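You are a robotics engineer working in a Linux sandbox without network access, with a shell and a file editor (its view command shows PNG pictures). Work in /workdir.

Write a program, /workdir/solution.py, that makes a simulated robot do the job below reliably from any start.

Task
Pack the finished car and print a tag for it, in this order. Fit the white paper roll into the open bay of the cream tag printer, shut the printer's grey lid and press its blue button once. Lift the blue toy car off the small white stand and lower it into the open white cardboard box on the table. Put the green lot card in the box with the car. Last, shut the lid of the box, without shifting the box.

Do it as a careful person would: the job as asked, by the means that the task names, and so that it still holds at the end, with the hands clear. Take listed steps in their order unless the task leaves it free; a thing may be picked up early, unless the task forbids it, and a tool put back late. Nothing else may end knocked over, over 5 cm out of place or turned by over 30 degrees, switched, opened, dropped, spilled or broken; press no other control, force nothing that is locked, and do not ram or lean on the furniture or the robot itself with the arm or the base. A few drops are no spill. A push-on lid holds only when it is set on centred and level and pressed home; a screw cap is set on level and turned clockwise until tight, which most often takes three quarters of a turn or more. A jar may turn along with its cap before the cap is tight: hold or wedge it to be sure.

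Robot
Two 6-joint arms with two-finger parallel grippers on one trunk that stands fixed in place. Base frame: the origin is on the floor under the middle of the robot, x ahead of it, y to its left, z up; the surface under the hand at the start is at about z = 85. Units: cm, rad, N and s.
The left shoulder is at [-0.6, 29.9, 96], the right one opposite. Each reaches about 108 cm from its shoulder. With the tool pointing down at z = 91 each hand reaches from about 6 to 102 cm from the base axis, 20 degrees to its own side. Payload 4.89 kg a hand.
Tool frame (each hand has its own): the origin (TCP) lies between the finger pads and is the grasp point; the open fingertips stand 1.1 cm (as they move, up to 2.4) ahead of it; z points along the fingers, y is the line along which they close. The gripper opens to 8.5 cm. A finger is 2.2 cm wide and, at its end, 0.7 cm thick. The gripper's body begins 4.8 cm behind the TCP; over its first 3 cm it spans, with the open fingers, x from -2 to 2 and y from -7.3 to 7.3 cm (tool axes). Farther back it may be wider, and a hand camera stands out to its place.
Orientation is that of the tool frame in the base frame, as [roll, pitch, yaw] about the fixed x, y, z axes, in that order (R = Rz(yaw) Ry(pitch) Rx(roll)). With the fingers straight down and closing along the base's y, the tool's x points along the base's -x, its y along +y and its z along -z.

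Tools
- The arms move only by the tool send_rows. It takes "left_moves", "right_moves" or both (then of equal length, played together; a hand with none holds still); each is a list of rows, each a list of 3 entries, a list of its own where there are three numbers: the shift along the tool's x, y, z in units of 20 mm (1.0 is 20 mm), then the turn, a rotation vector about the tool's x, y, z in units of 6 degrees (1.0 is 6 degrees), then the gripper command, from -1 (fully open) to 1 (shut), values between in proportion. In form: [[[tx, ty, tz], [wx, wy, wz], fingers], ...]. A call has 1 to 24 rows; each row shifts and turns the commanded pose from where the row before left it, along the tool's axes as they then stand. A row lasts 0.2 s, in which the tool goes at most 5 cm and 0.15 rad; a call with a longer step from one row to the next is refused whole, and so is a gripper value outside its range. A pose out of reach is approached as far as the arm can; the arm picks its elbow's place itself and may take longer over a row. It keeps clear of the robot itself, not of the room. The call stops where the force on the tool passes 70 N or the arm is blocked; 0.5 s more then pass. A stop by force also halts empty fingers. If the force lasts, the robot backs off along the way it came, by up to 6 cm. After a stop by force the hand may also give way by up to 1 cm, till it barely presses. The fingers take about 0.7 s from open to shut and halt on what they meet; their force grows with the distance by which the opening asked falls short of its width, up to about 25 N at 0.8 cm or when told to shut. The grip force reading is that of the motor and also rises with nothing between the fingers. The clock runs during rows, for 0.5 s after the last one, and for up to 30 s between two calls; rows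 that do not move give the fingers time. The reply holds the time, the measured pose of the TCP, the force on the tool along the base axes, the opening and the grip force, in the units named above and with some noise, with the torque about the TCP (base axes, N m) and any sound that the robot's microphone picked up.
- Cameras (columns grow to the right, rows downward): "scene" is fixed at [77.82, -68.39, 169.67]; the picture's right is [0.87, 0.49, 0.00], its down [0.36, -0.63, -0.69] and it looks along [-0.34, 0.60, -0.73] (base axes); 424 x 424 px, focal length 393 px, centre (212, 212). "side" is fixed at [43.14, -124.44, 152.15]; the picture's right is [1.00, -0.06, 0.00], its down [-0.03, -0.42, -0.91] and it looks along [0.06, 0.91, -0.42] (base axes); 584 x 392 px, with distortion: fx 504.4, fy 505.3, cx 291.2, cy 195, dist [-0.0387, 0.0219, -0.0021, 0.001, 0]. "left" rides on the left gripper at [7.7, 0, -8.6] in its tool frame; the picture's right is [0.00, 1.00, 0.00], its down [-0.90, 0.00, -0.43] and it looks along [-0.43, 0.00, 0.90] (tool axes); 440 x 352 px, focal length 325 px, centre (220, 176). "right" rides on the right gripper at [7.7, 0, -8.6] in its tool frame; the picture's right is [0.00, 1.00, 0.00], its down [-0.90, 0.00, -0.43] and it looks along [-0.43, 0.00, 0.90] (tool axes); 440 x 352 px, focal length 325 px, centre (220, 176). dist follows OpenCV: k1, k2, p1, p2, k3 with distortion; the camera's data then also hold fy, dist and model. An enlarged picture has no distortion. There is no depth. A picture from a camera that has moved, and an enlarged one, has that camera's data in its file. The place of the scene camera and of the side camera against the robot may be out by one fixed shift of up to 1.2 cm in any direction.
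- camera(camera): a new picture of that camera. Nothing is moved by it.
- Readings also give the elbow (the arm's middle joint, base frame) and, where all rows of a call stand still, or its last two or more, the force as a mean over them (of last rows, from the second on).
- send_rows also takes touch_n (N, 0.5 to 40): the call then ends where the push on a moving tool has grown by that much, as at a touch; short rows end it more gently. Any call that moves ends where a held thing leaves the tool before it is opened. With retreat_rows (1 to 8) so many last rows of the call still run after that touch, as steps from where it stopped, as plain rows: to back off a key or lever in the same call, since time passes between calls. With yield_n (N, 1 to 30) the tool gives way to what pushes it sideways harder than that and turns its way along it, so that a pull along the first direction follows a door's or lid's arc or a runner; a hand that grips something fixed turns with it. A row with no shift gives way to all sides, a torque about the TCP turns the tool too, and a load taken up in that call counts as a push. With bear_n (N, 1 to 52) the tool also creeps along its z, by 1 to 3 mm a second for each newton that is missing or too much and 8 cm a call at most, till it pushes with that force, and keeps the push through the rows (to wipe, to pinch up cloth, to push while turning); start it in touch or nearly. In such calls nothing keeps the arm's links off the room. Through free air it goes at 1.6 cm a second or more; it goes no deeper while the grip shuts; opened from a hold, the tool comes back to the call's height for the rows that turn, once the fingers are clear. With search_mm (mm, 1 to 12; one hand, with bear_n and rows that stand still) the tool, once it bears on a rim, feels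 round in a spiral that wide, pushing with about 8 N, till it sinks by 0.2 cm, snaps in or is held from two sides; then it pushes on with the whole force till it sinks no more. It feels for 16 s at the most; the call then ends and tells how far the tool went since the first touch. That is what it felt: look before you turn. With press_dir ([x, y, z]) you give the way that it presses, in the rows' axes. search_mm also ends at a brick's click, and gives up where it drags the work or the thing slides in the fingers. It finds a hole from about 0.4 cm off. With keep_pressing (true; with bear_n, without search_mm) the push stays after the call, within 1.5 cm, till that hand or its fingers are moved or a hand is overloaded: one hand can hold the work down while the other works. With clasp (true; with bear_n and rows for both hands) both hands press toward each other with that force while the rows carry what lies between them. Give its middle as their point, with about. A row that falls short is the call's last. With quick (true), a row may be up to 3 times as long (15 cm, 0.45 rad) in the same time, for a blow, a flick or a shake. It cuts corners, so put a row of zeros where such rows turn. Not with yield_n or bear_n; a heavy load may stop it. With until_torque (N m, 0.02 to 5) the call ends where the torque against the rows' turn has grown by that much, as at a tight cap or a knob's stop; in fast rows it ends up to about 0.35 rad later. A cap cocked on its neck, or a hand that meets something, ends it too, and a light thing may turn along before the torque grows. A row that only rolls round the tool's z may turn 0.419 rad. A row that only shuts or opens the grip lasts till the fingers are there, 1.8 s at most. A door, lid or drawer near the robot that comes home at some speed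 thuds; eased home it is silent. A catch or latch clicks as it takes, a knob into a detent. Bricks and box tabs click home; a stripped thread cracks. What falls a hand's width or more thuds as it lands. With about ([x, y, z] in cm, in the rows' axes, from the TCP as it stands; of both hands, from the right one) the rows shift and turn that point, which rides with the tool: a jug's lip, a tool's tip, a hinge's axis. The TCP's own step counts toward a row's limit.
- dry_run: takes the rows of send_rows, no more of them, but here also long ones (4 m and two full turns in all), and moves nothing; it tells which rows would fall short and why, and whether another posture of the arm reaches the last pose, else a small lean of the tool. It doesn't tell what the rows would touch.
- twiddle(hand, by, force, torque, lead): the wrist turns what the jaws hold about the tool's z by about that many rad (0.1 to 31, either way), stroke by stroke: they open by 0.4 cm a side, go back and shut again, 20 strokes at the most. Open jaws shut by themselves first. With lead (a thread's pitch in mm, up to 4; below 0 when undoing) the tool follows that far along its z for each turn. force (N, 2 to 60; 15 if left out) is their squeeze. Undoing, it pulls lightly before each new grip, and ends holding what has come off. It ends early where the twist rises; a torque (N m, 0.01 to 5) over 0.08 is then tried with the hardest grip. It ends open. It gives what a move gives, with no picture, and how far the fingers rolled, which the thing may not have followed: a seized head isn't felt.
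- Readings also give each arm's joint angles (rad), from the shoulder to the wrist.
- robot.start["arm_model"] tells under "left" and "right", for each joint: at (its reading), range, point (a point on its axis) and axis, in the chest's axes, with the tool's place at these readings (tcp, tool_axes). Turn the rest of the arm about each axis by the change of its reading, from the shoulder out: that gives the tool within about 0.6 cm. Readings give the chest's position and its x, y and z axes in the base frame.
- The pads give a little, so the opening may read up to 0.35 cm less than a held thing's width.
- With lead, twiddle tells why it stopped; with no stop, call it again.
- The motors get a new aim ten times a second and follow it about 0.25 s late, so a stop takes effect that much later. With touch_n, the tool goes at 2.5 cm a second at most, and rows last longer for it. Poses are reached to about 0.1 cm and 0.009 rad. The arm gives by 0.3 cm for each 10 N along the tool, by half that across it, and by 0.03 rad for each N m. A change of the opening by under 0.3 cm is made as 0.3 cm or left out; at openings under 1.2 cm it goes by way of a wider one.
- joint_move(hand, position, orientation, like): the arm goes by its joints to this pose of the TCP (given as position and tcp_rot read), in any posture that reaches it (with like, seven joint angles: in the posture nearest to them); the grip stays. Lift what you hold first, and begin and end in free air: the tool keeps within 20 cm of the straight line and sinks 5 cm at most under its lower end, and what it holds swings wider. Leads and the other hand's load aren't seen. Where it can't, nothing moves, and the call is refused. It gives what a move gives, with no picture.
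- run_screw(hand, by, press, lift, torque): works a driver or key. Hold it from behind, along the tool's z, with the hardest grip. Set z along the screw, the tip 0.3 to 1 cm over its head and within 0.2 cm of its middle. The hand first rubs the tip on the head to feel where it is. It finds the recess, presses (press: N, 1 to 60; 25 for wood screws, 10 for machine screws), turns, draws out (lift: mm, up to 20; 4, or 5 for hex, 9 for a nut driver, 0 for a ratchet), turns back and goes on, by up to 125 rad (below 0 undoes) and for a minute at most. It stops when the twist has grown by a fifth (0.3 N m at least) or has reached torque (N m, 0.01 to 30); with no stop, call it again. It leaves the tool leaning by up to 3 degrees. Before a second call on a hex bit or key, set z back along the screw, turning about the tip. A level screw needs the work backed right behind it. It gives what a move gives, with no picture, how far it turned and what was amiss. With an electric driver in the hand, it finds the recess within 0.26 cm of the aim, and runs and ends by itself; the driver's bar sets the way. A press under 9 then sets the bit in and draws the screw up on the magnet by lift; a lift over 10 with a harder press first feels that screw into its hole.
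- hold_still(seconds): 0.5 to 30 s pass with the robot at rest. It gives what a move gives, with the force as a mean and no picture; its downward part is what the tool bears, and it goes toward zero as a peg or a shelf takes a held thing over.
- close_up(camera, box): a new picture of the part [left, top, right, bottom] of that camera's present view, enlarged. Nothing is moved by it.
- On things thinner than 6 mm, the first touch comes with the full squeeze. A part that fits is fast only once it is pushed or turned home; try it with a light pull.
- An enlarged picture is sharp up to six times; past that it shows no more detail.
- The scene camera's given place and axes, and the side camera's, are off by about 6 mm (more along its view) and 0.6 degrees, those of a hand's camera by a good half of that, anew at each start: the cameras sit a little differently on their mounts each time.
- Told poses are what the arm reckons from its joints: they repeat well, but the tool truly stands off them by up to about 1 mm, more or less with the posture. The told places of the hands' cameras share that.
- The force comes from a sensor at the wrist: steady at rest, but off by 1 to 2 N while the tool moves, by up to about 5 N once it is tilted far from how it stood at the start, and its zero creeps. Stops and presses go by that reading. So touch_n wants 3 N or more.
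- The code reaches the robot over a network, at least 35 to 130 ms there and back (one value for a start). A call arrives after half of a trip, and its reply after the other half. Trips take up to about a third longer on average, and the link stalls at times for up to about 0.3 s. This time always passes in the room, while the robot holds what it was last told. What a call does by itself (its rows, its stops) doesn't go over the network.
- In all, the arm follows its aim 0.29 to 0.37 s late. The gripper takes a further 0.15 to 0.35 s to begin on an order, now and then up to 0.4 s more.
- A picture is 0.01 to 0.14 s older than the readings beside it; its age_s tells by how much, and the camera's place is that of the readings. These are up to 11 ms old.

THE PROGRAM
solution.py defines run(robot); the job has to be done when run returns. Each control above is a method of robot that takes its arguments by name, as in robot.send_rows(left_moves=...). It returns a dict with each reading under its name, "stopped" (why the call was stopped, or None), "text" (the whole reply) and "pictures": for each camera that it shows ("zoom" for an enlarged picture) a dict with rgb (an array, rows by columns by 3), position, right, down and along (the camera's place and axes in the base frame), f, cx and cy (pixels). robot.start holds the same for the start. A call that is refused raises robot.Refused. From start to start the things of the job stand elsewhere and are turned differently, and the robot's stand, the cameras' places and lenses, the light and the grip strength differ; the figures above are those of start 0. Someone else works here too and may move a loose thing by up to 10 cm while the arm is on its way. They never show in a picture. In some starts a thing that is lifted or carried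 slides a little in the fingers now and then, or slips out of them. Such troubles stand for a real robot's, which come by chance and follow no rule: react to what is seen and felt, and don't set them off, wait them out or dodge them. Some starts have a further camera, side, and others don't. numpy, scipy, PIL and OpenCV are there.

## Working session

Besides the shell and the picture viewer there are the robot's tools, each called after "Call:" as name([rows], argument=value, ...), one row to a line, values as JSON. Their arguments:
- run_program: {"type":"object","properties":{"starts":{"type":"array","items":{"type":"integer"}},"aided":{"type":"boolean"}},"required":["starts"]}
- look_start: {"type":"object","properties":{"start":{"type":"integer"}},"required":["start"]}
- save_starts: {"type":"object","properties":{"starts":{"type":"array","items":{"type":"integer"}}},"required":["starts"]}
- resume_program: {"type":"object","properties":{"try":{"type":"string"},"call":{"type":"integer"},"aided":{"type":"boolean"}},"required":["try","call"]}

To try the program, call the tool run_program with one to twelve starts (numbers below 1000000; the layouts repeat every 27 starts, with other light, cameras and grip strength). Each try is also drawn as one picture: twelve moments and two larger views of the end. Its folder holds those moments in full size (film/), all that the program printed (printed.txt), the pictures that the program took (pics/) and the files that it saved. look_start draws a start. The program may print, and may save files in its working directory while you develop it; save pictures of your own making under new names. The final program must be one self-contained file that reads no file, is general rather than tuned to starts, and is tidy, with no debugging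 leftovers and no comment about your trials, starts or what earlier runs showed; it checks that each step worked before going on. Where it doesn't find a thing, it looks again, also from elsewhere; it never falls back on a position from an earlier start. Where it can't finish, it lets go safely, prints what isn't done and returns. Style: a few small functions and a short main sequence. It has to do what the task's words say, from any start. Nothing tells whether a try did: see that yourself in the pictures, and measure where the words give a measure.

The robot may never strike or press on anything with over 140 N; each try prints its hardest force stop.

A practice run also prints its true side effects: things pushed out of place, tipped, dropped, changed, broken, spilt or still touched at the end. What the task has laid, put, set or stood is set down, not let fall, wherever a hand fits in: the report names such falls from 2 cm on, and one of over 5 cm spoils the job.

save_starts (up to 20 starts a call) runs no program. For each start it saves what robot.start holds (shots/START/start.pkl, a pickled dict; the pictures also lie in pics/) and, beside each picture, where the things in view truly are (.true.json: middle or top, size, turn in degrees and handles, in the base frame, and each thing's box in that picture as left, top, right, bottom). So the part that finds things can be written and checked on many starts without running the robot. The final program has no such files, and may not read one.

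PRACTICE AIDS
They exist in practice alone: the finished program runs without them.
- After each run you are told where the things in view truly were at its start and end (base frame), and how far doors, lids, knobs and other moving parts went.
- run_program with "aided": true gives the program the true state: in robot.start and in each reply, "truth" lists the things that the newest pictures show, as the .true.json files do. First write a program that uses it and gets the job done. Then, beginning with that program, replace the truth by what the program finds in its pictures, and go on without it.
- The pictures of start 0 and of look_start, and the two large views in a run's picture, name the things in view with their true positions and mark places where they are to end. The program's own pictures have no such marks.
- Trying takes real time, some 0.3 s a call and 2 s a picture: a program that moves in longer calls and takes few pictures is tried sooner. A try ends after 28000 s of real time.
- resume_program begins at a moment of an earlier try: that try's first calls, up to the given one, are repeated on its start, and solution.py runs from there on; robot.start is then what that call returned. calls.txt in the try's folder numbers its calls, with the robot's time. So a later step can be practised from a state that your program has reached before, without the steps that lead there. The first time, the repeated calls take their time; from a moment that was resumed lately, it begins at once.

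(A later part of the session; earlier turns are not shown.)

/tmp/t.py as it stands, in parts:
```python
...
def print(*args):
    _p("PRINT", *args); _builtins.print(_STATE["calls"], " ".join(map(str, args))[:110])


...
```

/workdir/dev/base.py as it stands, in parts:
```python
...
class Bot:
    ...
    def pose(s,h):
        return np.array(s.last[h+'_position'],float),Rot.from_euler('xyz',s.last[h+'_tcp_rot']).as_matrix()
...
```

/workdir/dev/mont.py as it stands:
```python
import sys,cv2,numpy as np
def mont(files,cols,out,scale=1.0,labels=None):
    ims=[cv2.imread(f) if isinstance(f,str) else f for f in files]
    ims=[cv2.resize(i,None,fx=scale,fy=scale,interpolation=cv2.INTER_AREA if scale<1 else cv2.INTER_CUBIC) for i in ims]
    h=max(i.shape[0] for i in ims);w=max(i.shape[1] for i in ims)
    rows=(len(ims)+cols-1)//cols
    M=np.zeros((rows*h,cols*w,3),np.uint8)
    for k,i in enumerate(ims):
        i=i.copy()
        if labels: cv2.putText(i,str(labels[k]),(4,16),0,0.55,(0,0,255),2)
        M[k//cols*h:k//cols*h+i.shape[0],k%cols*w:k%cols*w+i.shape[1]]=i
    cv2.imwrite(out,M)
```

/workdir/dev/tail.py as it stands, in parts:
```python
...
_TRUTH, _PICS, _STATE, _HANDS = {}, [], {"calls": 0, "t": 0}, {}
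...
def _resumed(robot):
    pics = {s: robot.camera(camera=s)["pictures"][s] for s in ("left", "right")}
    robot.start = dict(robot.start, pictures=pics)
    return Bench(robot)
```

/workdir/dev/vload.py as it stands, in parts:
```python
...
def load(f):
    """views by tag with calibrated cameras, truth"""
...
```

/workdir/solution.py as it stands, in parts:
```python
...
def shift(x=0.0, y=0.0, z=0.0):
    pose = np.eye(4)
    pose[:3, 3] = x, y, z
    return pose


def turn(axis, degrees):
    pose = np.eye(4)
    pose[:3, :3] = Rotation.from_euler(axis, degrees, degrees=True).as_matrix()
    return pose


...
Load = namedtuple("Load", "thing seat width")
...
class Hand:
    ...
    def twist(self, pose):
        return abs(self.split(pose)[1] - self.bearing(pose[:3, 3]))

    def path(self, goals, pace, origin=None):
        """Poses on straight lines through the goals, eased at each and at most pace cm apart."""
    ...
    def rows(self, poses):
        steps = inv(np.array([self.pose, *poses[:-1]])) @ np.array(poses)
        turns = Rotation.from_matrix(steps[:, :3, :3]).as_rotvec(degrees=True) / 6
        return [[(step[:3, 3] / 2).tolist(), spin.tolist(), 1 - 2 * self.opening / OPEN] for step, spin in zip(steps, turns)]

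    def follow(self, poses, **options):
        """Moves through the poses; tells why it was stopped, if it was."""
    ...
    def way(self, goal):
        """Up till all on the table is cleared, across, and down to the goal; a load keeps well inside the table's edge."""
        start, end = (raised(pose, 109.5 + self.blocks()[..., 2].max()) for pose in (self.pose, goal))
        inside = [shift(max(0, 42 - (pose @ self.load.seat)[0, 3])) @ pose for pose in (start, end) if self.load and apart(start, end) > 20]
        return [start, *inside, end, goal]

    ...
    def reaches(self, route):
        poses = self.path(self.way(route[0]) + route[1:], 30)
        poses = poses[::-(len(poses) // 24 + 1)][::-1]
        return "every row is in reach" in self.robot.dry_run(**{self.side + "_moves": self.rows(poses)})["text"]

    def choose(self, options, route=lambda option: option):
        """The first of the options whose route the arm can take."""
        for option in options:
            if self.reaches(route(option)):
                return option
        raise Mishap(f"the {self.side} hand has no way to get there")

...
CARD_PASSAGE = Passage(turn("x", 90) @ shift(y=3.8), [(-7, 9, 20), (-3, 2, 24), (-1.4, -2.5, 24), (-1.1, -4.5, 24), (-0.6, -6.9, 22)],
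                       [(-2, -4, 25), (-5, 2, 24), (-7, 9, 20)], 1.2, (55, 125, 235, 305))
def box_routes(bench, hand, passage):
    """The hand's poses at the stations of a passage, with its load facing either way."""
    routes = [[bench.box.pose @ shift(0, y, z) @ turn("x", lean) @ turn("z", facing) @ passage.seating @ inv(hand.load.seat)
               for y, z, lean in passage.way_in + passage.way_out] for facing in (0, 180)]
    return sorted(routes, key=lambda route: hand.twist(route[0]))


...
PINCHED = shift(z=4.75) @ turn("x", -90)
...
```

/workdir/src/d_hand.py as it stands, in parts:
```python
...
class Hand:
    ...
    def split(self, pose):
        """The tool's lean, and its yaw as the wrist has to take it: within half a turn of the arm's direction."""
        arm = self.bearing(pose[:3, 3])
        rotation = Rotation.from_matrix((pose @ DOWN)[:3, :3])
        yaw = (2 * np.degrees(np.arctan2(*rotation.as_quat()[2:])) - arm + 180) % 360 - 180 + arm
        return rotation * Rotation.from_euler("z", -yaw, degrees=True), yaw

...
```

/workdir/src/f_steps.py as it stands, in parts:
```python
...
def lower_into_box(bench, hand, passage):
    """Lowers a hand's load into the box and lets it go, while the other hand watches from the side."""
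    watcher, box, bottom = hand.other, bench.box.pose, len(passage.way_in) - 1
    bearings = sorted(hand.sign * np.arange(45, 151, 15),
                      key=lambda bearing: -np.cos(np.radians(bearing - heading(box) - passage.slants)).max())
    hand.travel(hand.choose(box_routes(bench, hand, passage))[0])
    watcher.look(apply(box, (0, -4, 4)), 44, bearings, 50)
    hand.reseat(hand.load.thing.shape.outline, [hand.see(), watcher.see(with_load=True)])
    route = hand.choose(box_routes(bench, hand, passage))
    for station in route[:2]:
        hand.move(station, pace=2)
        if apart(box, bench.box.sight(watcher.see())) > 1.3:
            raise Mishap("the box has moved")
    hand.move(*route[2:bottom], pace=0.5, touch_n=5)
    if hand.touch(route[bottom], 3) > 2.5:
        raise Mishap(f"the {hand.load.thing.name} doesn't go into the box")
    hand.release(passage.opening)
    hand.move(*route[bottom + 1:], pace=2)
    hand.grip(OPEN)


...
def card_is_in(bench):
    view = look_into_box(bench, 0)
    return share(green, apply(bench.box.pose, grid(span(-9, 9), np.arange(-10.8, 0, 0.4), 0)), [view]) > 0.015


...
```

View /workdir/view/m1.png

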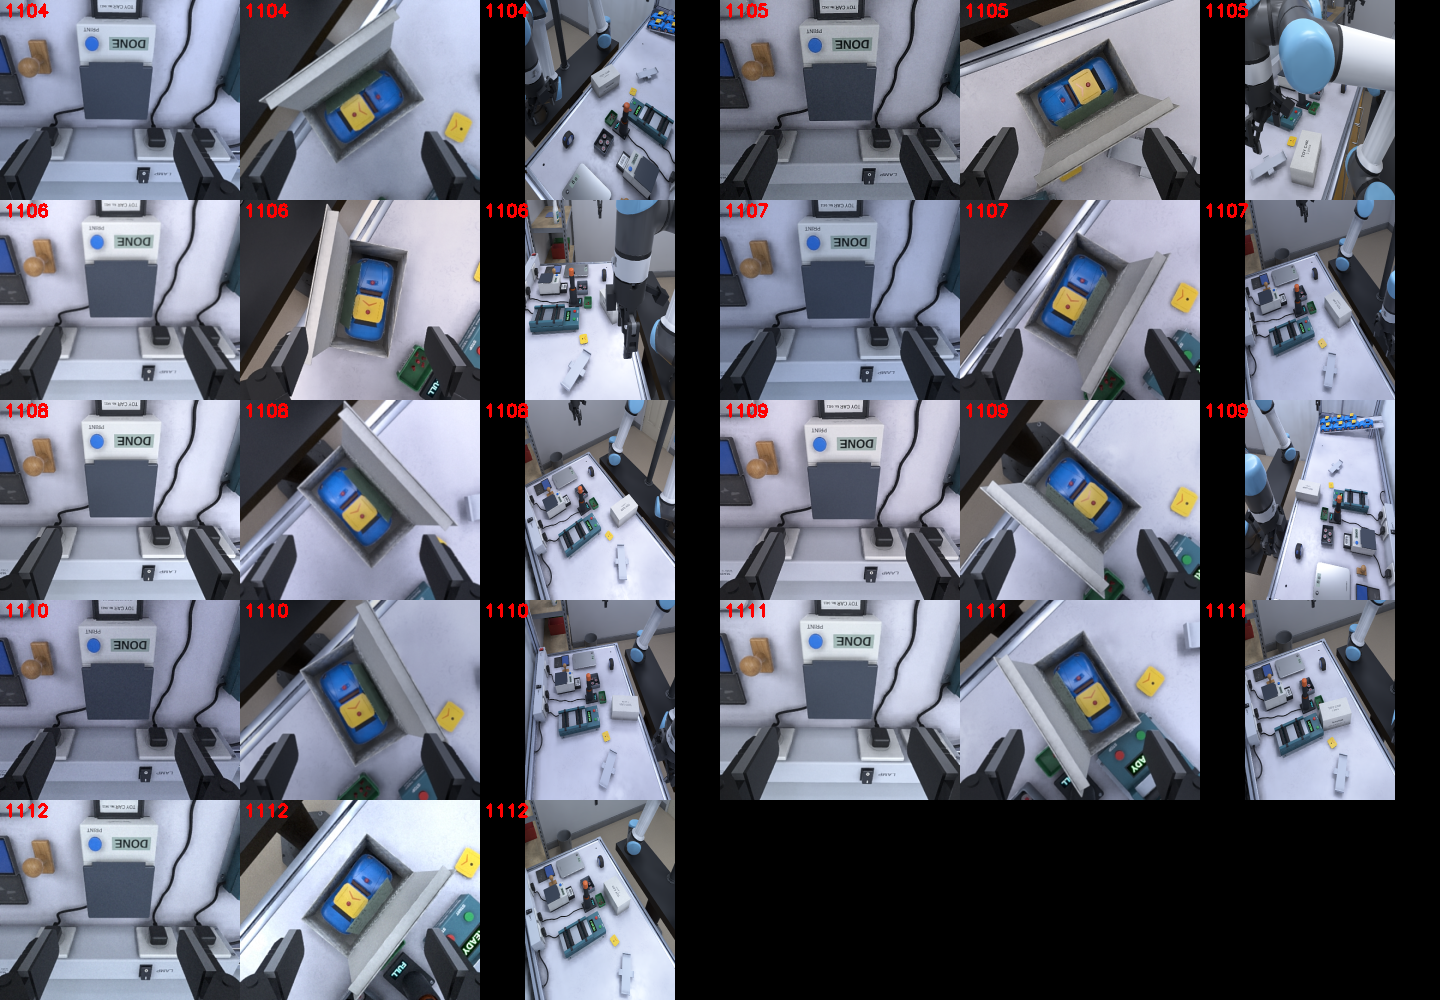

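```bash
cd /workdir && ls runs/084_start1105/ runs/084_start1105/pics | head -150 | tr '\n' ' '; echo; sed -n 150,300p runs/084_start1105/calls.txt | cut -c1-170; cat dev/seq.py
```

```text
runs/084_start1105/: calls.txt film film.png pics printed.txt solution.py  runs/084_start1105/pics: 000_left.json 000_left.png 000_right.json 000_right.png 000_scene.json 000_scene.png 000_side.json 000_side.png 001_left.json 001_left.png 002_right.json 002_right.png 005_left.json 005_left.png 009_left.json 009_left.png 012_left.json 012_left.png 016_left.json 016_left.png 020_right.json 020_right.png 024_right.json 024_right.png 028_right.json 028_right.png 032_right.json 032_right.png 039_left.json 039_left.png 041_left.json 041_left.png 053_left.json 053_left.png 054_right.json 054_right.png 083_right.json 083_right.png 095_right.json 095_right.png 104_right.json 104_right.png 110_left.json 110_left.png 115_left.json 115_left.png 120_left.json 120_left.png 122_left.json 122_left.png 132_right.json 132_right.png 133_left.json 133_left.png 134_right.json 134_right.png 138_right.json 138_right.png 140_right.json 140_right.png 152_left.json 152_left.png 158_left.json 158_left.png 162_left.json 162_left.png 168_right.json 168_right.png 171_right.json 171_right.png 176_right.json 176_right.png 194_left.json 194_left.png 195_right.json 195_right.png 196_left.json 196_left.png 212_left.json 212_left.png 217_left.json 217_left.png 232_left.json 232_left.png 233_right.json 233_right.png 234_left.json 234_left.png 239_left.json 239_left.png 241_left.json 241_left.png 263_left.json 263_left.png 276_left.json 276_left.png 
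150 318.1 s send_rows
151 323.2 s send_rows
152 323.3 s dry_run
153 323.4 s dry_run
154 323.5 s dry_run
155 323.6 s dry_run
156 323.7 s dry_run
157 329.3 s send_rows
158 330.8 s send_rows
159 330.9 s camera
160 331.1 s camera
161 331.2 s camera
162 331.3 s dry_run
163 331.4 s dry_run
164 337.0 s send_rows
165 338.5 s send_rows
166 339.5 s send_rows
167 340.4 s send_rows
168 342.5 s send_rows
169 348.1 s send_rows
170 352.2 s send_rows
171 353.8 s send_rows
172 354.8 s send_rows
173 356.4 s send_rows
174 356.4 s dry_run
175 361.4 s send_rows
176 361.5 s camera
177 361.7 s dry_run
178 367.2 s send_rows
179 372.6 s send_rows
180 372.7 s camera
181 378.4 s send_rows
182 380.2 s send_rows
183 380.3 s dry_run
184 380.4 s dry_run
185 385.9 s send_rows
186 390.7 s send_rows
187 390.8 s dry_run
188 390.9 s dry_run
189 391.0 s dry_run
190 391.1 s dry_run
191 391.2 s dry_run
192 396.7 s send_rows
193 398.3 s send_rows
194 398.4 s camera
195 398.5 s camera
196 398.6 s camera
197 398.8 s dry_run
198 398.9 s dry_run
199 404.4 s send_rows
200 407.6 s send_rows
201 407.7 s camera
202 410.2 s send_rows
203 410.3 s camera
204 415.9 s send_rows
205 418.3 s send_rows
206 419.6 s send_rows
207 422.9 s send_rows
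208 424.3 s send_rows
209 425.3 s send_rows
210 426.2 s send_rows
211 427.2 s send_rows
212 432.7 s send_rows
213 434.4 s send_rows
214 435.3 s send_rows
215 436.6 s send_rows
216 438.6 s send_rows
217 444.2 s send_rows
218 446.1 s send_rows
219 448.3 s send_rows
220 449.8 s send_rows
221 449.9 s dry_run
222 453.3 s send_rows
223 453.4 s camera
224 453.6 s dry_run
225 455.7 s send_rows
226 459.3 s send_rows
227 464.0 s send_rows
228 469.6 s send_rows
229 470.5 s send_rows
230 472.7 s send_rows
231 474.1 s send_rows
232 475.8 s send_rows
233 475.9 s dry_run
234 480.0 s send_rows
235 480.1 s camera
236 483.4 s send_rows
237 484.3 s send_rows
238 485.8 s send_rows
239 486.8 s send_rows
240 488.4 s send_rows
241 489.3 s send_rows
import sys,glob,json,cv2
sys.path.insert(0,'/workdir/dev')
from mont import mont
d='/workdir/runs/'+sys.argv[1]; lo,hi=int(sys.argv[2]),int(sys.argv[3]); cols=int(sys.argv[4]) if len(sys.argv)>4 else 6
ims,labs=[],[]
for f in sorted(glob.glob(d+'/pics/*.png')):
    n=int(f.split('/')[-1][:3])
    if lo<=n<=hi:
        ims.append(cv2.resize(cv2.imread(f),(1440//cols,1152//cols),interpolation=cv2.INTER_AREA)); labs.append(f.split('/')[-1][:5])
mont(ims,cols,'/workdir/view/m1.png',1,labs)
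```

```bash
cd /workdir && wc -l runs/084_start1105/calls.txt && python3 dev/seq.py 084_start1105 132 280 && python3 - <<'E'
import json,glob
for f in sorted(glob.glob('/workdir/runs/084_start1105/pics/*.json')):
    n=int(f.split('/')[-1][:3])
    if n>=132:
        d=json.load(open(f)); print(f.split('/')[-1], d.get('position'), d.get('along'), {k:v for k,v in d.items() if k in('t','time')})
E
```

```text
241 runs/084_start1105/calls.txt
132_right.json [26.59, -0.17, 126.11] [0.3817, 0.6639, -0.643] {}
133_left.json [36.32, 36.88, 123.3] [0.2324, -0.3943, -0.8891] {}
134_right.json [26.59, -0.18, 126.12] [0.3818, 0.6638, -0.6431] {}
138_right.json [26.59, -0.18, 126.12] [0.3818, 0.6638, -0.6431] {}
140_right.json [26.59, -0.18, 126.12] [0.3818, 0.6638, -0.6431] {}
152_left.json [42.87, 28.94, 125.65] [0.0018, -0.001, -1.0] {}
158_left.json [42.9, 28.96, 125.68] [0.0033, 0.004, -1.0] {}
162_left.json [42.84, 29.09, 125.76] [-0.0053, -0.0054, -1.0] {}
168_right.json [31.14, -46.32, 120.37] [0.2438, 0.4292, -0.8697] {}
171_right.json [36.57, -32.08, 124.62] [0.0868, 0.0058, -0.9962] {}
176_right.json [57.2, -23.5, 97.68] [-0.8551, -0.4635, -0.232] {}
194_left.json [51.98, 61.6, 125.97] [-0.1995, -0.7416, -0.6405] {}
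195_right.json [36.46, 20.0, 118.89] [0.2224, 0.4784, -0.8495] {}
196_left.json [51.98, 61.6, 125.98] [-0.1995, -0.7416, -0.6405] {}
212_left.json [42.72, 29.0, 125.5] [-0.0032, 0.0029, -1.0] {}
217_left.json [42.87, 28.96, 125.72] [0.0054, 0.0, -1.0] {}
232_left.json [51.9, 61.6, 126.02] [-0.1956, -0.7378, -0.6461] {}
233_right.json [36.32, 19.93, 118.82] [0.2164, 0.4884, -0.8453] {}
234_left.json [51.9, 61.59, 126.02] [-0.1956, -0.7378, -0.6461] {}
239_left.json [51.9, 61.59, 126.02] [-0.1956, -0.7378, -0.646] {}
241_left.json [51.91, 61.59, 126.02] [-0.1956, -0.7378, -0.646] {}
263_left.json [42.74, 28.94, 125.63] [0.0025, 0.0019, -1.0] {}
276_left.json [41.89, 28.72, 125.62] [0.003, 0.0005, -1.0] {}
```

View /workdir/view/m1.png

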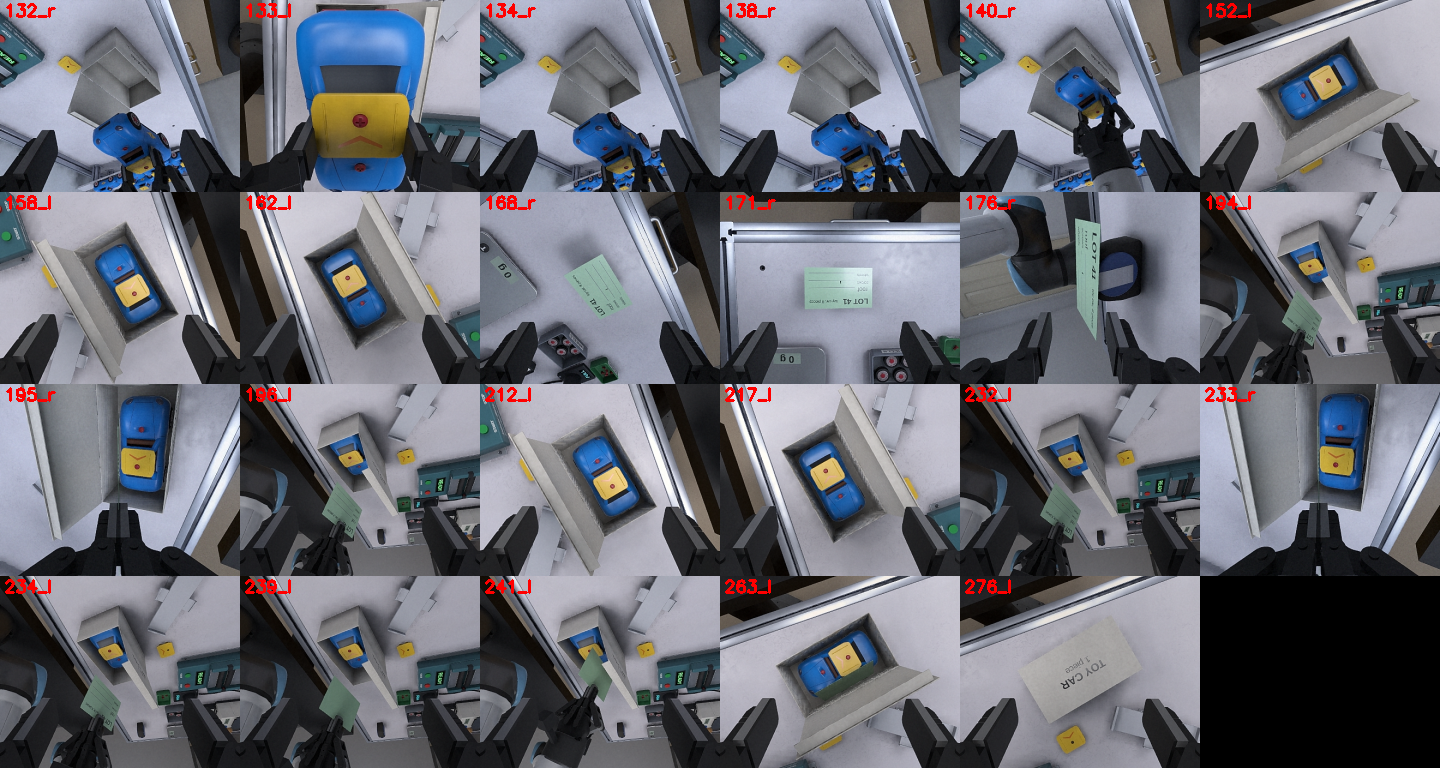

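```bash
cd /workdir && cat dev/build.sh && ls src dev && cat src/*log* 2>/dev/null | head -120
```

```text
#!/bin/bash
# usage: build.sh [final]
cd /workdir
if [ "$1" = final ]; then cat src/*.py > solution.py; else cat src/*.py dev/tail.py > solution.py; fi
python3 -m py_compile solution.py && wc -l solution.py
dev:
__pycache__
base.py
boxmove.py
build.sh
edgeik.py
edgeik2.py
ends.py
exp_card.py
exp_carry.py
exp_carry2.py
exp_drag.py
exp_drop.py
exp_edge.py
exp_flat.py
exp_flat2.py
exp_flat3.py
exp_flat4.py
exp_inject.py
exp_lid.py
exp_roll.py
exp_turn.py
hoik.py
ik.py
inj.sh
knuckle.py
knuckle2.py
knuckle3.py
layouts.py
lg.sh
margins.py
mkbox.py
mont.py
pics.py
plate.py
pp.py
reseat_eval.py
rl.py
seq.py
shutchk.py
slides.py
sub.py
summ.py
t1.py
t2.py
t3.py
t4.py
t5.py
t6.py
t7.py
t8.py
t9.py
t_bright.py
t_card2.py
t_card23.py
t_clip.py
t_cover.py
t_drag.py
t_drag2.py
t_edge.py
t_false.py
t_far.py
t_green.py
t_ho.py
t_lid.py
t_lid2.py
t_lid3.py
t_lid4.py
t_lying.py
t_mount.py
t_mount2.py
t_mount3.py
t_mount4.py
t_moved.py
t_reseat.py
t_reseat2.py
t_reseat3.py
t_wb.py
t_wb2.py
t_wb3.py
t_wrist.py
tail.py
viz.py
vload.py

src:
a_geom.py
b_vision.py
c_things.py
d_hand.py
e_bench.py
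f_steps.py
```

```bash
cd /workdir && cat dev/tail.py && cat dev/lg.sh && cat src/*.py | md5sum && dev/build.sh
```

```text
# ---- development logging (not part of the final program) ----
import pickle as _pickle, traceback as _traceback, builtins as _builtins, sys as _sys, time as _time
np.set_printoptions(precision=2, suppress=True, linewidth=170)
_TRUTH, _PICS, _STATE, _HANDS = {}, [], {"calls": 0, "t": 0}, {}
_LOG = open("log.txt", "w")


def _p(*args):
    _builtins.print(f"[{_STATE['calls']}]", *args, file=_LOG, flush=True)


def print(*args):
    _p("PRINT", *args); _builtins.print(_STATE["calls"], " ".join(map(str, args))[:110])


def _true_pose(name):
    T = _TRUTH
    tp = lambda t, z=None, dy=0: shift(*t["centre"][:2], t["centre"][2] if z is None else z) @ turn("z", t.get("yaw", 0) + dy)
    try:
        if name == "roll": return shift(*T["tag roll"]["centre"]) @ shift(z=3)
        if name == "lying": return tp(T["tag roll"])
        if name == "printer": return shift(*T["print button"]["centre"][:2], 93.9)
        if name == "car": return tp(T["toy car"], None, 90) @ shift(1.87, 0, 2.7)
        if name == "card": return tp(T["lot card"])
        if name == "box": return tp(T["toy box"], 93.7) @ shift(0, 5.6, 0)
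        if name == "screwdriver": return shift(*T["cordless screwdriver"]["centre"][:2], 105)
    except KeyError:
        return None


def _name(shape):
    for n, S in ("roll", ROLL), ("lying", LYING_ROLL), ("printer", PRINTER), ("car", CAR), ("card", CARD), ("card", FLAT_CARD), ("card", CARD_REST), ("screwdriver", DRIVER):
        if shape is S: return n
    return "box"


def _log(tag, shape, pose, quality):
    n = _name(shape); P = _true_pose(n)
    if pose is None: return _p(f"{tag} {n}: none")
    e = "" if P is None else f"err {(inv(P) @ pose)[:3, 3]} {(heading(inv(P) @ pose) + shape.period / 2) % max(shape.period, 1e-6) - shape.period / 2:.1f}"
    _p(f"{tag} {n} q {quality:.2f} at {pose[:3, 3]} {heading(pose):.0f} {e}")


_find, _fit, _share, _sight, _reseat, _touch, _see, _attempt, _by_room = find, fit, share, Thing.sight, Hand.reseat, Hand.touch, Hand.see, attempt, by_room
_NAMES = {"roll": "tag roll", "car": "toy car", "card": "lot card"}
_MIDDLE = {"roll": (0, 0, -3), "car": (-1.87, 0, -2.7), "card": (0, 0, 0)}


def find(shape, views, *a, **k):
    r = _find(shape, views, *a, **k)
    if _sys._getframe(1).f_code.co_name != "sight": _log("find", shape, *r)
    else: _STATE["found"] = r[1]
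    return r


def fit(*a):
    r = _fit(*a)
    if _sys._getframe(1).f_code.co_name != "find": _STATE["fit"] = r[1]
    return r


def share(colour, points, views):
    r = _share(colour, points, views)
    if np.ndim(r) == 0: _p("share", colour.__name__, round(float(r), 3))
    return r


def by_room(options, room, enough=2.5):
    r = _by_room(options, room, enough)
    _p("room", len(r), "of", len(options), round(room(r[0]), 2) if r else None)
    return r


def _s(self, *views):
    _STATE["found"] = 0
    try:
        pose = _sight(self, *views)
    except Mishap:
        _p("lost", self.name, _STATE["fit"], _STATE["found"]); raise
    _log(_sys._getframe(1).f_code.co_name + f" (other {_STATE['found']:.2f})", self.shape, pose, _STATE["fit"])
    return pose


def _r(self, outline, views):
    before = self.load.seat
    try:
        _reseat(self, outline, views)
    finally:
        D = self.load.seat @ inv(before); n = self.load.thing.name
        mid = apply(self.pose @ self.load.seat, _MIDDLE[n]); true = _TRUTH.get(_NAMES[n], {})
        _p(f"reseat {n} q {_STATE['fit']:.2f} by {D[:3, 3]} pivot {np.degrees(np.arctan2(D[0, 2], D[0, 0])):.1f} middle err {(mid - true.get('centre', mid)) @ self.pose[:3, :3]} tilt {np.degrees(np.arccos(abs((self.pose @ self.load.seat)[2, 2]))):.0f} true {true.get('tilt')}")


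def _t(self, goal, force):
    r = _touch(self, goal, force); _p("touch short", round(r, 2)); return r


def _v(self, *a, **k):
    v = _see(self, *a, **k)
    _PICS[-1].update(pose=v.pose, hidden=np.packbits(v.hidden), hand_pose=self.pose, seat=self.load and self.load.seat, other=(self.other.pose, self.other.width, self.other.load and self.other.load.seat))
    return v


_lib = look_into_box


def look_into_box(bench, *a):
    v = _lib(bench, *a); _log(f"BOXMEAN{len(a)} lid {bench.lid} true {_TRUTH.get('box lid', {}).get('now')}", bench.box.shape, bench.box.pose, 0); return v


def attempt(robot, bench, act, *a):
    _p("==", act.__name__, "t", _STATE["t"], "cpu", round(_time.process_time(), 1)); _HANDS.update(left=bench.left, right=bench.right)
    return _attempt(robot, bench, act, *a)


Thing.sight, Hand.reseat, Hand.touch, Hand.see = _s, _r, _t, _v


class _Spy:
    def __init__(self, robot):
        self.robot, self.start, self.Refused, self.shown, self.seats = robot, robot.start, robot.Refused, {}, {}
        self.take(robot.start, "start")

    def take(self, reply, what):
        truth = reply.get("truth") or []
        _STATE["t"] = reply.get("t", _STATE["t"])
        held = {_NAMES[h.load.thing.name]: h for h in _HANDS.values() if h.load}
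        for t in truth if isinstance(truth, list) else truth["things"]:
            if t.get("centre", t.get("top"))[1] > 70: continue
            _TRUTH[t["name"]] = t
            if t["name"] in ("car roof", "parts tray") or any(w in t["name"] for w in ("wheel", "screw ", " screw", "cord")) and "driver" not in t["name"]: continue
            if t["name"] in held:
                s = held[t["name"]].side
                if s + "_position" in reply:
                    local = (np.array(t["centre"]) - reply[s + "_position"]) @ Rotation.from_euler("xyz", reply[s + "_tcp_rot"]).as_matrix()
                    old = self.seats.get((t["name"], s))
                    if old is None or abs(local - old).max() > 0.2:
                        self.seats[t["name"], s] = local
                        _p(f"t={reply.get('t')} SEAT {t['name']} {s} {local} z {t['centre'][2]} tilt {t.get('tilt')} w {reply[s + '_gripper_width']}", "" if old is None else "SLID")
                continue
            for s in ("left", "right"): self.seats.pop((t["name"], s), None)
            key = [*t.get("centre", t.get("top")), t.get("tilt", 0) / 10, t.get("now", 0) / 6 if "lid" in t["name"] else 0]
            old = self.shown.setdefault(t["name"], key)
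            if max(abs(a - b) for a, b in zip(key, old)) > (0.05 if t["name"] == "toy box" else 0.25):
                self.shown[t["name"]] = key
                _p(f"t={reply.get('t')} TRUTH {t['name']} {key[:3]} by {np.linalg.norm(np.subtract(key[:3], old[:3])):.1f} yaw {t.get('yaw')} tilt {t.get('tilt')} now {t.get('now')}")
        text = reply.get("text", "")
        heard = [l for l in text.split("\n") if l.startswith("heard")]
        if reply.get("stopped") or heard:
            _p(f"t={reply.get('t')} {what} stopped={(reply.get('stopped') or '').replace('the force on the tool changed by as much as was asked', 'TOUCH').split('; the commanded')[0][:170]} {heard} w={reply.get('left_gripper_width')},{reply.get('right_gripper_width')}")
        if what == "dry_run" and "every row is in reach" not in text: _p("DRY", text.replace("\n", " | ")[:300])
        if what == "send_rows" and "short" in text: _p("SHORT", [l for l in text.split("\n") if "short" in l])
        for name, pic in (reply.get("pictures") or {}).items():
            _PICS.append(dict(call=_STATE["calls"], hand=name, pic=pic, truth=dict(_TRUTH)))
        return reply

    def __getattr__(self, name):
        def call(**args):
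            _STATE["calls"] += 1
            return self.take(getattr(self.robot, name)(**args), name)
        return call


_run = run


def run(robot):
    try:
        _run(_Spy(robot))
    except Exception:
        _p(_traceback.format_exc()[-900:]); _builtins.print('EXC', _STATE['calls'], _traceback.format_exc().strip().split('\n')[-1][:160])
    _p("end t", _STATE["t"])
    _pickle.dump(_PICS, open("pics.pkl", "wb"))


def _resumed(robot):
    pics = {s: robot.camera(camera=s)["pictures"][s] for s in ("left", "right")}
    robot.start = dict(robot.start, pictures=pics)
    return Bench(robot)
#!/bin/bash
# usage: lg.sh RUN [pattern]  - brief log of each start
for d in /workdir/runs/$1_start*; do echo "### $(basename $d)"; grep -v "^ *\(File\|~\|\^\|_run\|step\|raise\|Traceback\)" $d/log.txt | grep -E "${2:-.}" | cut -c1-190; done
0a7a2bc4fafb777d404e4e15dbfe7527  -
1219 solution.py
```

Call:
run_program(starts=[1105], aided=true)

```text
start 1105: the program ran to its end; ended at 459 s after 235 calls; force stops 0; side effects: none; picture: runs/085_start1105/film.png
truly, at the start (base frame, cm): tag roll middle [42.5, -9.9, 88.0], turned -11.0 degrees; printer lid middle [89.1, -20.5, 98.4], turned to 80.0 degrees (shut 0.0, open 105.0); print button middle [77.5, -23.9, 93.5], slid to -0.0 (shut 0.0, open 0.3); toy car middle [58.7, 39.2, 91.5], turned -35.0 degrees; toy box middle [42.0, 28.8, 89.3], turned -80.0 degrees; lot card middle [39.0, -32.0, 91.7], turned -90.0 degrees; box lid middle [48.5, 30.0, 99.8], turned to 100.0 degrees (shut 0.0, open 150.0); direction switch middle [61.6, -6.5, 103.9], slid to -0.5 (shut -0.5, open 0.5); cordless screwdriver middle [63.5, -6.5, 97.5], turned -90.0 degrees; tape measure middle [39.0, -32.0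, 88.3], turned -90.0 degrees; spare wheel middle [55.7, -20.3, 86.0], turned -47.0 degrees; spare wheel middle [55.8, -16.5, 86.0], turned -82.0 degrees; parts tray middle [57.5, -19.5, 86.8], turned -88.0 degrees; spare wheel middle [59.3, -18.1, 86.0], turned -58.0 degrees; bonnet screw middle [56.8, 36.5, 92.3], turned -35.0 degrees; spare wheel middle [59.1, -22.2, 86.0], turned -71.0 degrees
truly, at the end (base frame, cm): tag roll middle [84.6, -20.5, 89.3], turned 0.0 degrees; printer lid middle [85.1, -20.5, 93.9], turned to -0.0 degrees (shut 0.0, open 105.0); print button middle [77.5, -23.9, 93.5], slid to -0.0 (shut 0.0, open 0.3); toy car middle [41.2, 29.4, 88.9], turned 11.0 degrees; toy box middle [41.9, 28.8, 89.3], turned -80.0 degrees; lot card middle [45.6, 29.3, 88.9], turned 100.0 degrees; box lid middle [41.3, 28.7, 93.6], turned to -0.0 degrees (shut 0.0, open 150.0); car roof middle [40.9, 31.1, 91.5], turned 11.0 degrees; bench scale tare button middle [54.9, -49.0, 86.9], slid to -0.0 (shut 0.0, open 0.2); rear left wheel middle [43.9, 35.1, 87.1], turned to -0.3 degrees (shut 0.0, open 360.0); tape measure middle [39.0, -32.0, 88.3], turned -90.0 degrees; bench scale middle [63.5, -43.5, 85.9], turned -90.0 degrees; front left wheel middle [45.7, 25.2, 87.1], turned to -0.3 degrees (shut 0.0, open 360.0)
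truly, parts that move: printer lid turns from 0 (shut) to 105 (open) degrees: 80 at the start, -0 to 80 on the way, -0 at the end; print button slides from 0 (shut) to 3 (open) mm: -0 at the start, -0 to 2.4 on the way, -0 at the end; box lid turns from 0 (shut) to 150 (open) degrees: 100 at the start, -0 to 100.8 on the way, -0 at the end; direction switch slides from -5 (shut) to 5 (open) mm: -5 at the start, -5 to -5 on the way, -5 at the end; rear right wheel turns from 0 (shut) to 360 (open) degrees: 0 at the start, -0.7 to 0 on the way, -0.6 at the end; front right wheel turns from 0 (shut) to 360 (open) degrees: 0 at the start, 0 to 8.3 on the way, 8.3 at the end; rear left wheel turns from 0 (shut) to 360 (open) degrees: 0 at the start, -0.4 to 0 on the way, -0.3 at the end; front left wheel turns from 0 (shut) to 360 (open) degrees: 0 at the start, -0.4 to 0 on the way, -0.3 at the end
35 Trouble: the roll is no longer in sight
235 All done.
```

```bash
cd /workdir && grep -v "SEAT\|TRUTH" runs/085_start1105/log.txt | cut -c1-330 | tail -62; diff <(cut -d' ' -f4 runs/085_start1105/calls.txt) <(cut -d' ' -f4 runs/084_start1105/calls.txt) | head -5
```

```text
[48] check (other 0.00) printer q 0.78 at [ 77.56 -23.93  94.  ] -0 err [ 0.06 -0.03  0.1 ] -0.2
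[72] find roll q 0.69 at [41.13 -1.86 90.79] 0 err [ 0.23 -0.06 -0.21] 0.0
[72] find lying q 0.29 at [41.15 -1.82 87.81] 22 err [ 0.25  0.02 -0.19] 31.8
[73] room 13 of 13 12.87
[76] check (other 0.00) roll q 0.83 at [40.87 -1.71 90.91] 0 err [-0.03  0.09 -0.09] 0.0
[78] check (other 0.00) roll q 0.75 at [40.86 -1.73 90.94] 0 err [-0.04  0.07 -0.06] 0.0
[82] room 36 of 36 5.07
[88] reseat roll q 0.48 by [-0.06  0.    0.04] pivot -0.1 middle err [-0.09 -0.06  0.03] tilt 44 true 44
[99] t=174.5 send_rows stopped=stopped in row 16 (right hand): TOUCH [] w=8.53,6.01
[99] touch short 0.97
[105] check (other 0.00) printer q 0.78 at [ 77.61 -23.95  93.98] -0 err [ 0.11 -0.05  0.08] -0.2
[105] share pale 1.0
[105] == shut_printer t 182.1 cpu 12.4
[110] t=198.1 send_rows stopped=stopped in row 8 (right hand): TOUCH ['heard: click'] w=8.53,0.0
[110] touch short 0.89
[114] check (other 0.52) printer q 0.52 at [ 77.6  -23.92  93.95] 0 err [ 0.1  -0.02  0.05] 0.1
[114] share pale 0.0
[114] == print_tag t 204.1 cpu 12.5
[117] t=211.6 send_rows stopped=stopped in row 9 (right hand): TOUCH ['heard: click'] w=8.53,0.0
[117] touch short 0.5
[121] check (other 0.53) printer q 0.53 at [ 77.62 -23.93  93.77] -0 err [ 0.12 -0.03 -0.13] -0.4
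[121] share pale 0.714
[121] == pack_car t 217.2 cpu 12.7
[126] check (other 0.00) box q 0.73 at [47.4  29.63 93.7 ] -80 err [ 0.12 -0.14 -0.  ] 0.3
[130] check (other 0.00) box q 0.73 at [47.41 29.86 93.7 ] -80 err [-0.1  -0.09 -0.  ] 0.2
[130] BOXMEAN2 lid 100.0 true 100.0 box q 0.00 at [47.4  29.74 93.7 ] -80 err [ 0.01 -0.12 -0.  ] 0.3
[130] room 2 of 2 5.35
[134] check (other 0.62) car q 0.62 at [59.4  40.28 93.23] 55 err [-0.59  0.05 -0.97] -0.2
[136] check (other 0.54) car q 0.54 at [59.47 40.33 93.95] 55 err [-0.5   0.02 -0.25] -0.1
[147] reseat car q 0.40 by [-0.21 -0.    0.16] pivot -1.6 middle err [-0.79  0.05  0.35] tilt 10 true 10
[150] lower_into_box (other 0.61) box q 0.61 at [47.99 30.17 93.7 ] -80 err [-0.31  0.53 -0.  ] 0.0
[152] lower_into_box (other 0.31) box q 0.55 at [47.96 30.17 93.7 ] -80 err [-0.31  0.51 -0.  ] 0.2
[155] t=289.3 send_rows stopped=stopped in row 7 (left hand): TOUCH [] w=5.64,8.53
[155] touch short 0.91
[162] check (other 0.00) box q 0.75 at [47.49 29.73 93.7 ] -80 err [ 0.05  0.06 -0.  ] 0.3
[162] BOXMEAN1 lid 100.0 true 100.8 box q 0.00 at [47.49 29.73 93.7 ] -80 err [ 0.05  0.06 -0.  ] 0.3
[162] find car q 0.81 at [40.81 31.08 90.98] 101 err [-0.15  0.06 -0.62] -0.4
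[162] == pack_card t 307.4 cpu 13.9
[167] check (other 0.00) box q 0.72 at [47.39 29.87 93.7 ] -80 err [-0.1 -0.  -0. ] 0.2
[171] check (other 0.00) box q 0.76 at [47.35 29.64 93.7 ] -80 err [ 0.12 -0.09 -0.  ] 0.3
[171] BOXMEAN2 lid 100.0 true 100.8 box q 0.00 at [47.37 29.75 93.7 ] -80 err [ 0.01 -0.05 -0.  ] 0.2
[179] check (other 0.00) card q 0.79 at [ 39.12 -31.98  91.95] 90 err [-0.02  0.12  0.25] -0.5
[183] check (other 0.00) card q 0.87 at [ 39.   -32.01  91.8 ] 90 err [ 0.01 -0.    0.1 ] -0.1
[192] DRY left hand would fall short: row 10, 11, 12, 13, 14, 15, 16 (row 10: the arm would meet the other arm; short by 0.7 cm and 0.087 rad; no clear posture reaches the last pose from here; it does with the tool turned by [0.367, -0.367, 0.0] rad about the base axes)
[193] DRY left hand would fall short: row 11, 12, 13, 14, 15 (row 11: the arm would meet the other arm; short by 0.8 cm and 0.14 rad; no clear posture reaches the last pose from here; it does with the tool turned by [0.227, -0.14, 0.0] rad about the base axes)
[194] DRY left hand would fall short: row 11, 12, 13, 14, 15, 16, 17, 18 (row 11: the arm would meet the other arm; short by 1.3 cm and 0.14 rad; no clear posture reaches the last pose from here; it does with the tool turned by [0.262, -0.454, 0.0] rad about the base axes)
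[195] DRY left hand would fall short: row 12, 13, 14 (row 12: the arm would meet the other arm; short by 0.8 cm and 0.035 rad; no clear posture reaches the last pose from here; it does with the tool turned by [0.017, 0.244, -0.07] rad about the base axes)
[201] reseat card q 0.65 by [-0.2  -0.    0.17] pivot 2.0 middle err [-0.22 -0.07 -0.21] tilt 70 true 70
[204] lower_into_box (other 0.60) box q 0.60 at [47.49 29.49 93.7 ] -80 err [ 0.29  0.02 -0.  ] 0.3
[206] lower_into_box (other 0.59) box q 0.63 at [47.5  29.51 93.7 ] -79 err [ 0.28  0.04 -0.  ] 0.9
[208] touch short 0.05
[217] check (other 0.00) box q 0.74 at [47.45 29.75 93.7 ] -80 err [ 0.03  0.03 -0.  ] 0.2
[217] BOXMEAN1 lid 100.0 true 100.8 box q 0.00 at [47.45 29.75 93.7 ] -80 err [ 0.03  0.03 -0.  ] 0.2
[217] share green 0.122
[217] == shut_box t 421.6 cpu 14.7
[217] room 2 of 2 30.06
[224] t=441.7 send_rows stopped=stopped in row 8 (left hand): TOUCH ['heard: thud'] w=0.0,8.48
[224] touch short 0.97
[229] share pale 1.0
[229] share blue 0.0
[235] PRINT All done.
[235] end t 458.5
32,54d31
< send_rows
< camera
< send_rows
< camera
```

```bash
cd /workdir && cat > dev/exp_reach.py <<'E'


def run(robot):
    bench = _resumed(robot)
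    right, left = bench.right, bench.left
    bench.box.pose = shift(47.4, 29.75, 93.7) @ turn("z", -80)
    right.opening = 0
    print("right", right.pose[:3, 3], "left", left.pose[:3, 3])
    for key in "left_elbow", "right_elbow", "left_joint angles", "right_joint angles":
        print(key, robot.start.get(key))
    for dz in (0, 0.3):
        right.load = Load(bench.card, shift(z=dz) @ PINCHED, 0)
        for route in box_routes(bench, right, CARD_PASSAGE):
            poses = right.path(right.way(route[0]) + route[1:], 30)
            poses = poses[::-(len(poses) // 24 + 1)][::-1]
            _builtins.print(len(poses), right.twist(route[0]), robot.dry_run(right_moves=right.rows(poses))["text"][:400])
E
cat src/*.py dev/tail.py dev/exp_reach.py > solution.py
```

```text
(no output)
```

Call:
resume_program(try="084_start1105", call=161)

```text
start 1105: the program ran to its end; ended at 332 s after 8 calls; force stops 0; side effects: card is still touched; picture: runs/086_start1105/film.png
truly, at the start (base frame, cm): tag roll middle [42.5, -9.9, 88.0], turned -11.0 degrees; printer lid middle [89.1, -20.5, 98.4], turned to 80.0 degrees (shut 0.0, open 105.0); print button middle [77.5, -23.9, 93.5], slid to -0.0 (shut 0.0, open 0.3); toy car middle [58.7, 39.2, 91.5], turned -35.0 degrees; toy box middle [42.0, 28.8, 89.3], turned -80.0 degrees; lot card middle [39.0, -32.0, 91.7], turned -90.0 degrees; box lid middle [48.5, 30.0, 99.8], turned to 100.0 degrees (shut 0.0, open 150.0); direction switch middle [61.6, -6.5, 103.9], slid to -0.5 (shut -0.5, open 0.5); cordless screwdriver middle [63.5, -6.5, 97.5], turned -90.0 degrees; tape measure middle [39.0, -32.0, 88.3], turned -90.0 degrees; spare wheel middle [55.7, -20.3, 86.0], turned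 -47.0 degrees; spare wheel middle [55.8, -16.5, 86.0], turned -82.0 degrees; parts tray middle [57.5, -19.5, 86.8], turned -88.0 degrees; spare wheel middle [59.3, -18.1, 86.0], turned -58.0 degrees; bonnet screw middle [56.8, 36.5, 92.3], turned -35.0 degrees; spare wheel middle [59.1, -22.2, 86.0], turned -71.0 degrees
truly, at the end (base frame, cm): tag roll middle [84.3, -20.6, 89.3], turned 0.0 degrees; printer lid middle [85.1, -20.5, 93.9], turned to -0.0 degrees (shut 0.0, open 105.0); print button middle [77.5, -23.9, 93.5], slid to -0.0 (shut 0.0, open 0.3); toy car middle [41.5, 28.9, 88.9], turned 11.0 degrees; toy box middle [41.9, 28.8, 89.3], turned -80.0 degrees; lot card middle [39.6, 28.2, 106.0], turned 100.0 degrees; box lid middle [48.4, 30.0, 99.8], turned to 100.3 degrees (shut 0.0, open 150.0); car roof middle [41.1, 30.6, 91.5], turned 11.0 degrees; roof screw middle [41.0, 31.3, 91.6], turned 11.0 degrees; bonnet screw middle [42.1, 25.6, 89.7], turned 11.0 degrees; front right wheel middle [38.7, 23.4, 87.1], turned to 1.0 degrees (shut 0.0, open 360.0); rear right wheel middle [36.9, 33.2, 87.1], turned to -20.9 degrees (shut 0.0, open 360.0); front left wheel middle [46.0, 24.7, 87.1], turned to 1.0 degrees (shut 0.0, open 360.0); rear left wheel middle [44.1, 34.6, 87.1], turned to 0.1 degrees (shut 0.0, open 360.0); car roof middle [56.0, 21.5, 85.3], turned -80.0 degrees; start button middle [61.9, 11.5, 88.7], slid to -0.0 (shut 0.0, open 0.3)
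truly, parts that move: printer lid turns from 0 (shut) to 105 (open) degrees: 80 at the start, -0 to 80 on the way, -0 at the end; print button slides from 0 (shut) to 3 (open) mm: -0 at the start, -0 to 2.5 on the way, -0 at the end; box lid turns from 0 (shut) to 150 (open) degrees: 100 at the start, 100 to 100.3 on the way, 100.3 at the end; direction switch slides from -5 (shut) to 5 (open) mm: -5 at the start, -5 to -5 on the way, -5 at the end; rear right wheel turns from 0 (shut) to 360 (open) degrees: 0 at the start, -20.9 to 0 on the way, -20.9 at the end; front right wheel turns from 0 (shut) to 360 (open) degrees: 0 at the start, -0.1 to 1 on the way, 1 at the end; rear left wheel turns from 0 (shut) to 360 (open) degrees: 0 at the start, -0.1 to 0.1 on the way, 0.1 at the end; front left wheel turns from 0 (shut) to 360 (open) degrees: 0 at the start, -0.1 to 1 on the way, 1 at the end
0 right [ 37.9   28.05 110.78] left [ 49.33  51.4  121.39]
0 left_elbow [6.7, 41.58, 138.49]
0 right_elbow [16.5, -22.19, 132.11]
0 left_joint angles [-0.667, 0.007, 0.0, 1.349, 1.002, 1.319, -2.543]
0 right_joint angles [1.051, 0.555, 0.0, 1.037, 1.82, 1.833, -0.733]
10 34.30560455321813 right hand would fall short: row 10 (row 10: the arm would meet the other arm; short by 3.5 cm and 0.035 rad; another posture of the arm reaches the last pose)
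22 145.69439544678193 every row is in reach
10 34.24235564113346 right hand would fall short: row 10 (row 10: the arm would meet the other arm; short by 4.3 cm and 0.035 rad; another posture of the arm reaches the last pose)
22 145.75764435886657 every row is in reach
```

```bash
cd /workdir && python3 - <<'E'
p='src/f_steps.py'; s=open(p).read()
old='''    route = hand.choose(box_routes(bench, hand, passage))
    for station in route[:2]:
'''
new='''    routes = box_routes(bench, hand, passage)
    if not hand.reaches(routes[0]):
        watcher.follow(watcher.path([shift(y=6 * watcher.sign) @ watcher.pose], 3))
    route = hand.choose(routes)
    for station in route[:2]:
'''
assert s.count(old)==1
s=s.replace(old,new)
old='''    """Lowers a hand's load into the box and lets it go, while the other hand watches from the side."""'''
new='''    """Lowers a hand's load into the box and lets it go; the other hand watches from the side and gives way if it has to."""'''
assert s.count(old)==1
s=s.replace(old,new)
open(p,'w').write(s)
E
cat > dev/exp_reach.py <<'E'


def _go(robot):
    bench = _resumed(robot)
    right, left = bench.right, bench.left
    _HANDS.update(left=left, right=right)
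    bench.box.pose = shift(47.4, 29.75, 93.7) @ turn("z", -80)
    right.opening = 0
    right.load = Load(bench.card, PINCHED, 0)
    lower_into_box(bench, right, CARD_PASSAGE)
    print("left", left.pose[:3, 3], "card in", card_is_in(bench))


_run = _go
E
cat src/*.py dev/tail.py dev/exp_reach.py > solution.py
```

```text
(no output)
```

Call:
resume_program(try="084_start1105", call=151, aided=true)

```text
start 1105: the program ran to its end; ended at 368 s after 33 calls; force stops 0; side effects: none; picture: runs/087_start1105/film.png
truly, at the start (base frame, cm): tag roll middle [42.5, -9.9, 88.0], turned -11.0 degrees; printer lid middle [89.1, -20.5, 98.4], turned to 80.0 degrees (shut 0.0, open 105.0); print button middle [77.5, -23.9, 93.5], slid to -0.0 (shut 0.0, open 0.3); toy car middle [58.7, 39.2, 91.5], turned -35.0 degrees; toy box middle [42.0, 28.8, 89.3], turned -80.0 degrees; lot card middle [39.0, -32.0, 91.7], turned -90.0 degrees; box lid middle [48.5, 30.0, 99.8], turned to 100.0 degrees (shut 0.0, open 150.0); direction switch middle [61.6, -6.5, 103.9], slid to -0.5 (shut -0.5, open 0.5); cordless screwdriver middle [63.5, -6.5, 97.5], turned -90.0 degrees; tape measure middle [39.0, -32.0, 88.3], turned -90.0 degrees; spare wheel middle [55.7, -20.3, 86.0], turned -47.0 degrees; spare wheel middle [55.8, -16.5, 86.0], turned -82.0 degrees; parts tray middle [57.5, -19.5, 86.8], turned -88.0 degrees; spare wheel middle [59.3, -18.1, 86.0], turned -58.0 degrees; bonnet screw middle [56.8, 36.5, 92.3], turned -35.0 degrees; spare wheel middle [59.1, -22.2, 86.0], turned -71.0 degrees
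truly, at the end (base frame, cm): tag roll middle [84.3, -20.6, 89.3], turned 0.0 degrees; printer lid middle [85.1, -20.5, 93.9], turned to -0.0 degrees (shut 0.0, open 105.0); print button middle [77.5, -23.9, 93.5], slid to -0.0 (shut 0.0, open 0.3); toy car middle [41.5, 28.9, 88.9], turned 11.0 degrees; toy box middle [41.9, 28.8, 89.3], turned -80.0 degrees; lot card middle [45.7, 29.4, 88.9], turned 100.0 degrees; box lid middle [48.4, 30.0, 99.8], turned to 100.3 degrees (shut 0.0, open 150.0); car roof middle [41.1, 30.6, 91.5], turned 11.0 degrees; roof screw middle [41.0, 31.3, 91.6], turned 11.0 degrees; bonnet screw middle [42.1, 25.6, 89.7], turned 11.0 degrees; front left wheel middle [46.0, 24.7, 87.1], turned to 1.0 degrees (shut 0.0, open 360.0); rear left wheel middle [44.1, 34.6, 87.1], turned to 0.1 degrees (shut 0.0, open 360.0); car roof middle [56.0, 21.5, 85.3], turned -80.0 degrees; start button middle [61.9, 11.5, 88.7], slid to -0.0 (shut 0.0, open 0.3); bench scale tare button middle [54.9, -49.0, 86.9], slid to -0.0 (shut 0.0, open 0.2); stop button middle [61.9, 5.5, 88.7], slid to -0.0 (shut 0.0, open 0.3)
truly, parts that move: printer lid turns from 0 (shut) to 105 (open) degrees: 80 at the start, -0 to 80 on the way, -0 at the end; print button slides from 0 (shut) to 3 (open) mm: -0 at the start, -0 to 2.5 on the way, -0 at the end; box lid turns from 0 (shut) to 150 (open) degrees: 100 at the start, 100 to 100.3 on the way, 100.3 at the end; direction switch slides from -5 (shut) to 5 (open) mm: -5 at the start, -5 to -5 on the way, -5 at the end; rear right wheel turns from 0 (shut) to 360 (open) degrees: 0 at the start, -20.9 to 0 on the way, -20.9 at the end; front right wheel turns from 0 (shut) to 360 (open) degrees: 0 at the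 start, -0.1 to 1 on the way, 1 at the end; rear left wheel turns from 0 (shut) to 360 (open) degrees: 0 at the start, -0.1 to 0.1 on the way, 0.1 at the end; front left wheel turns from 0 (shut) to 360 (open) degrees: 0 at the start, -0.1 to 1 on the way, 1 at the end
33 left [ 49.44  51.35 121.35] card in True
```

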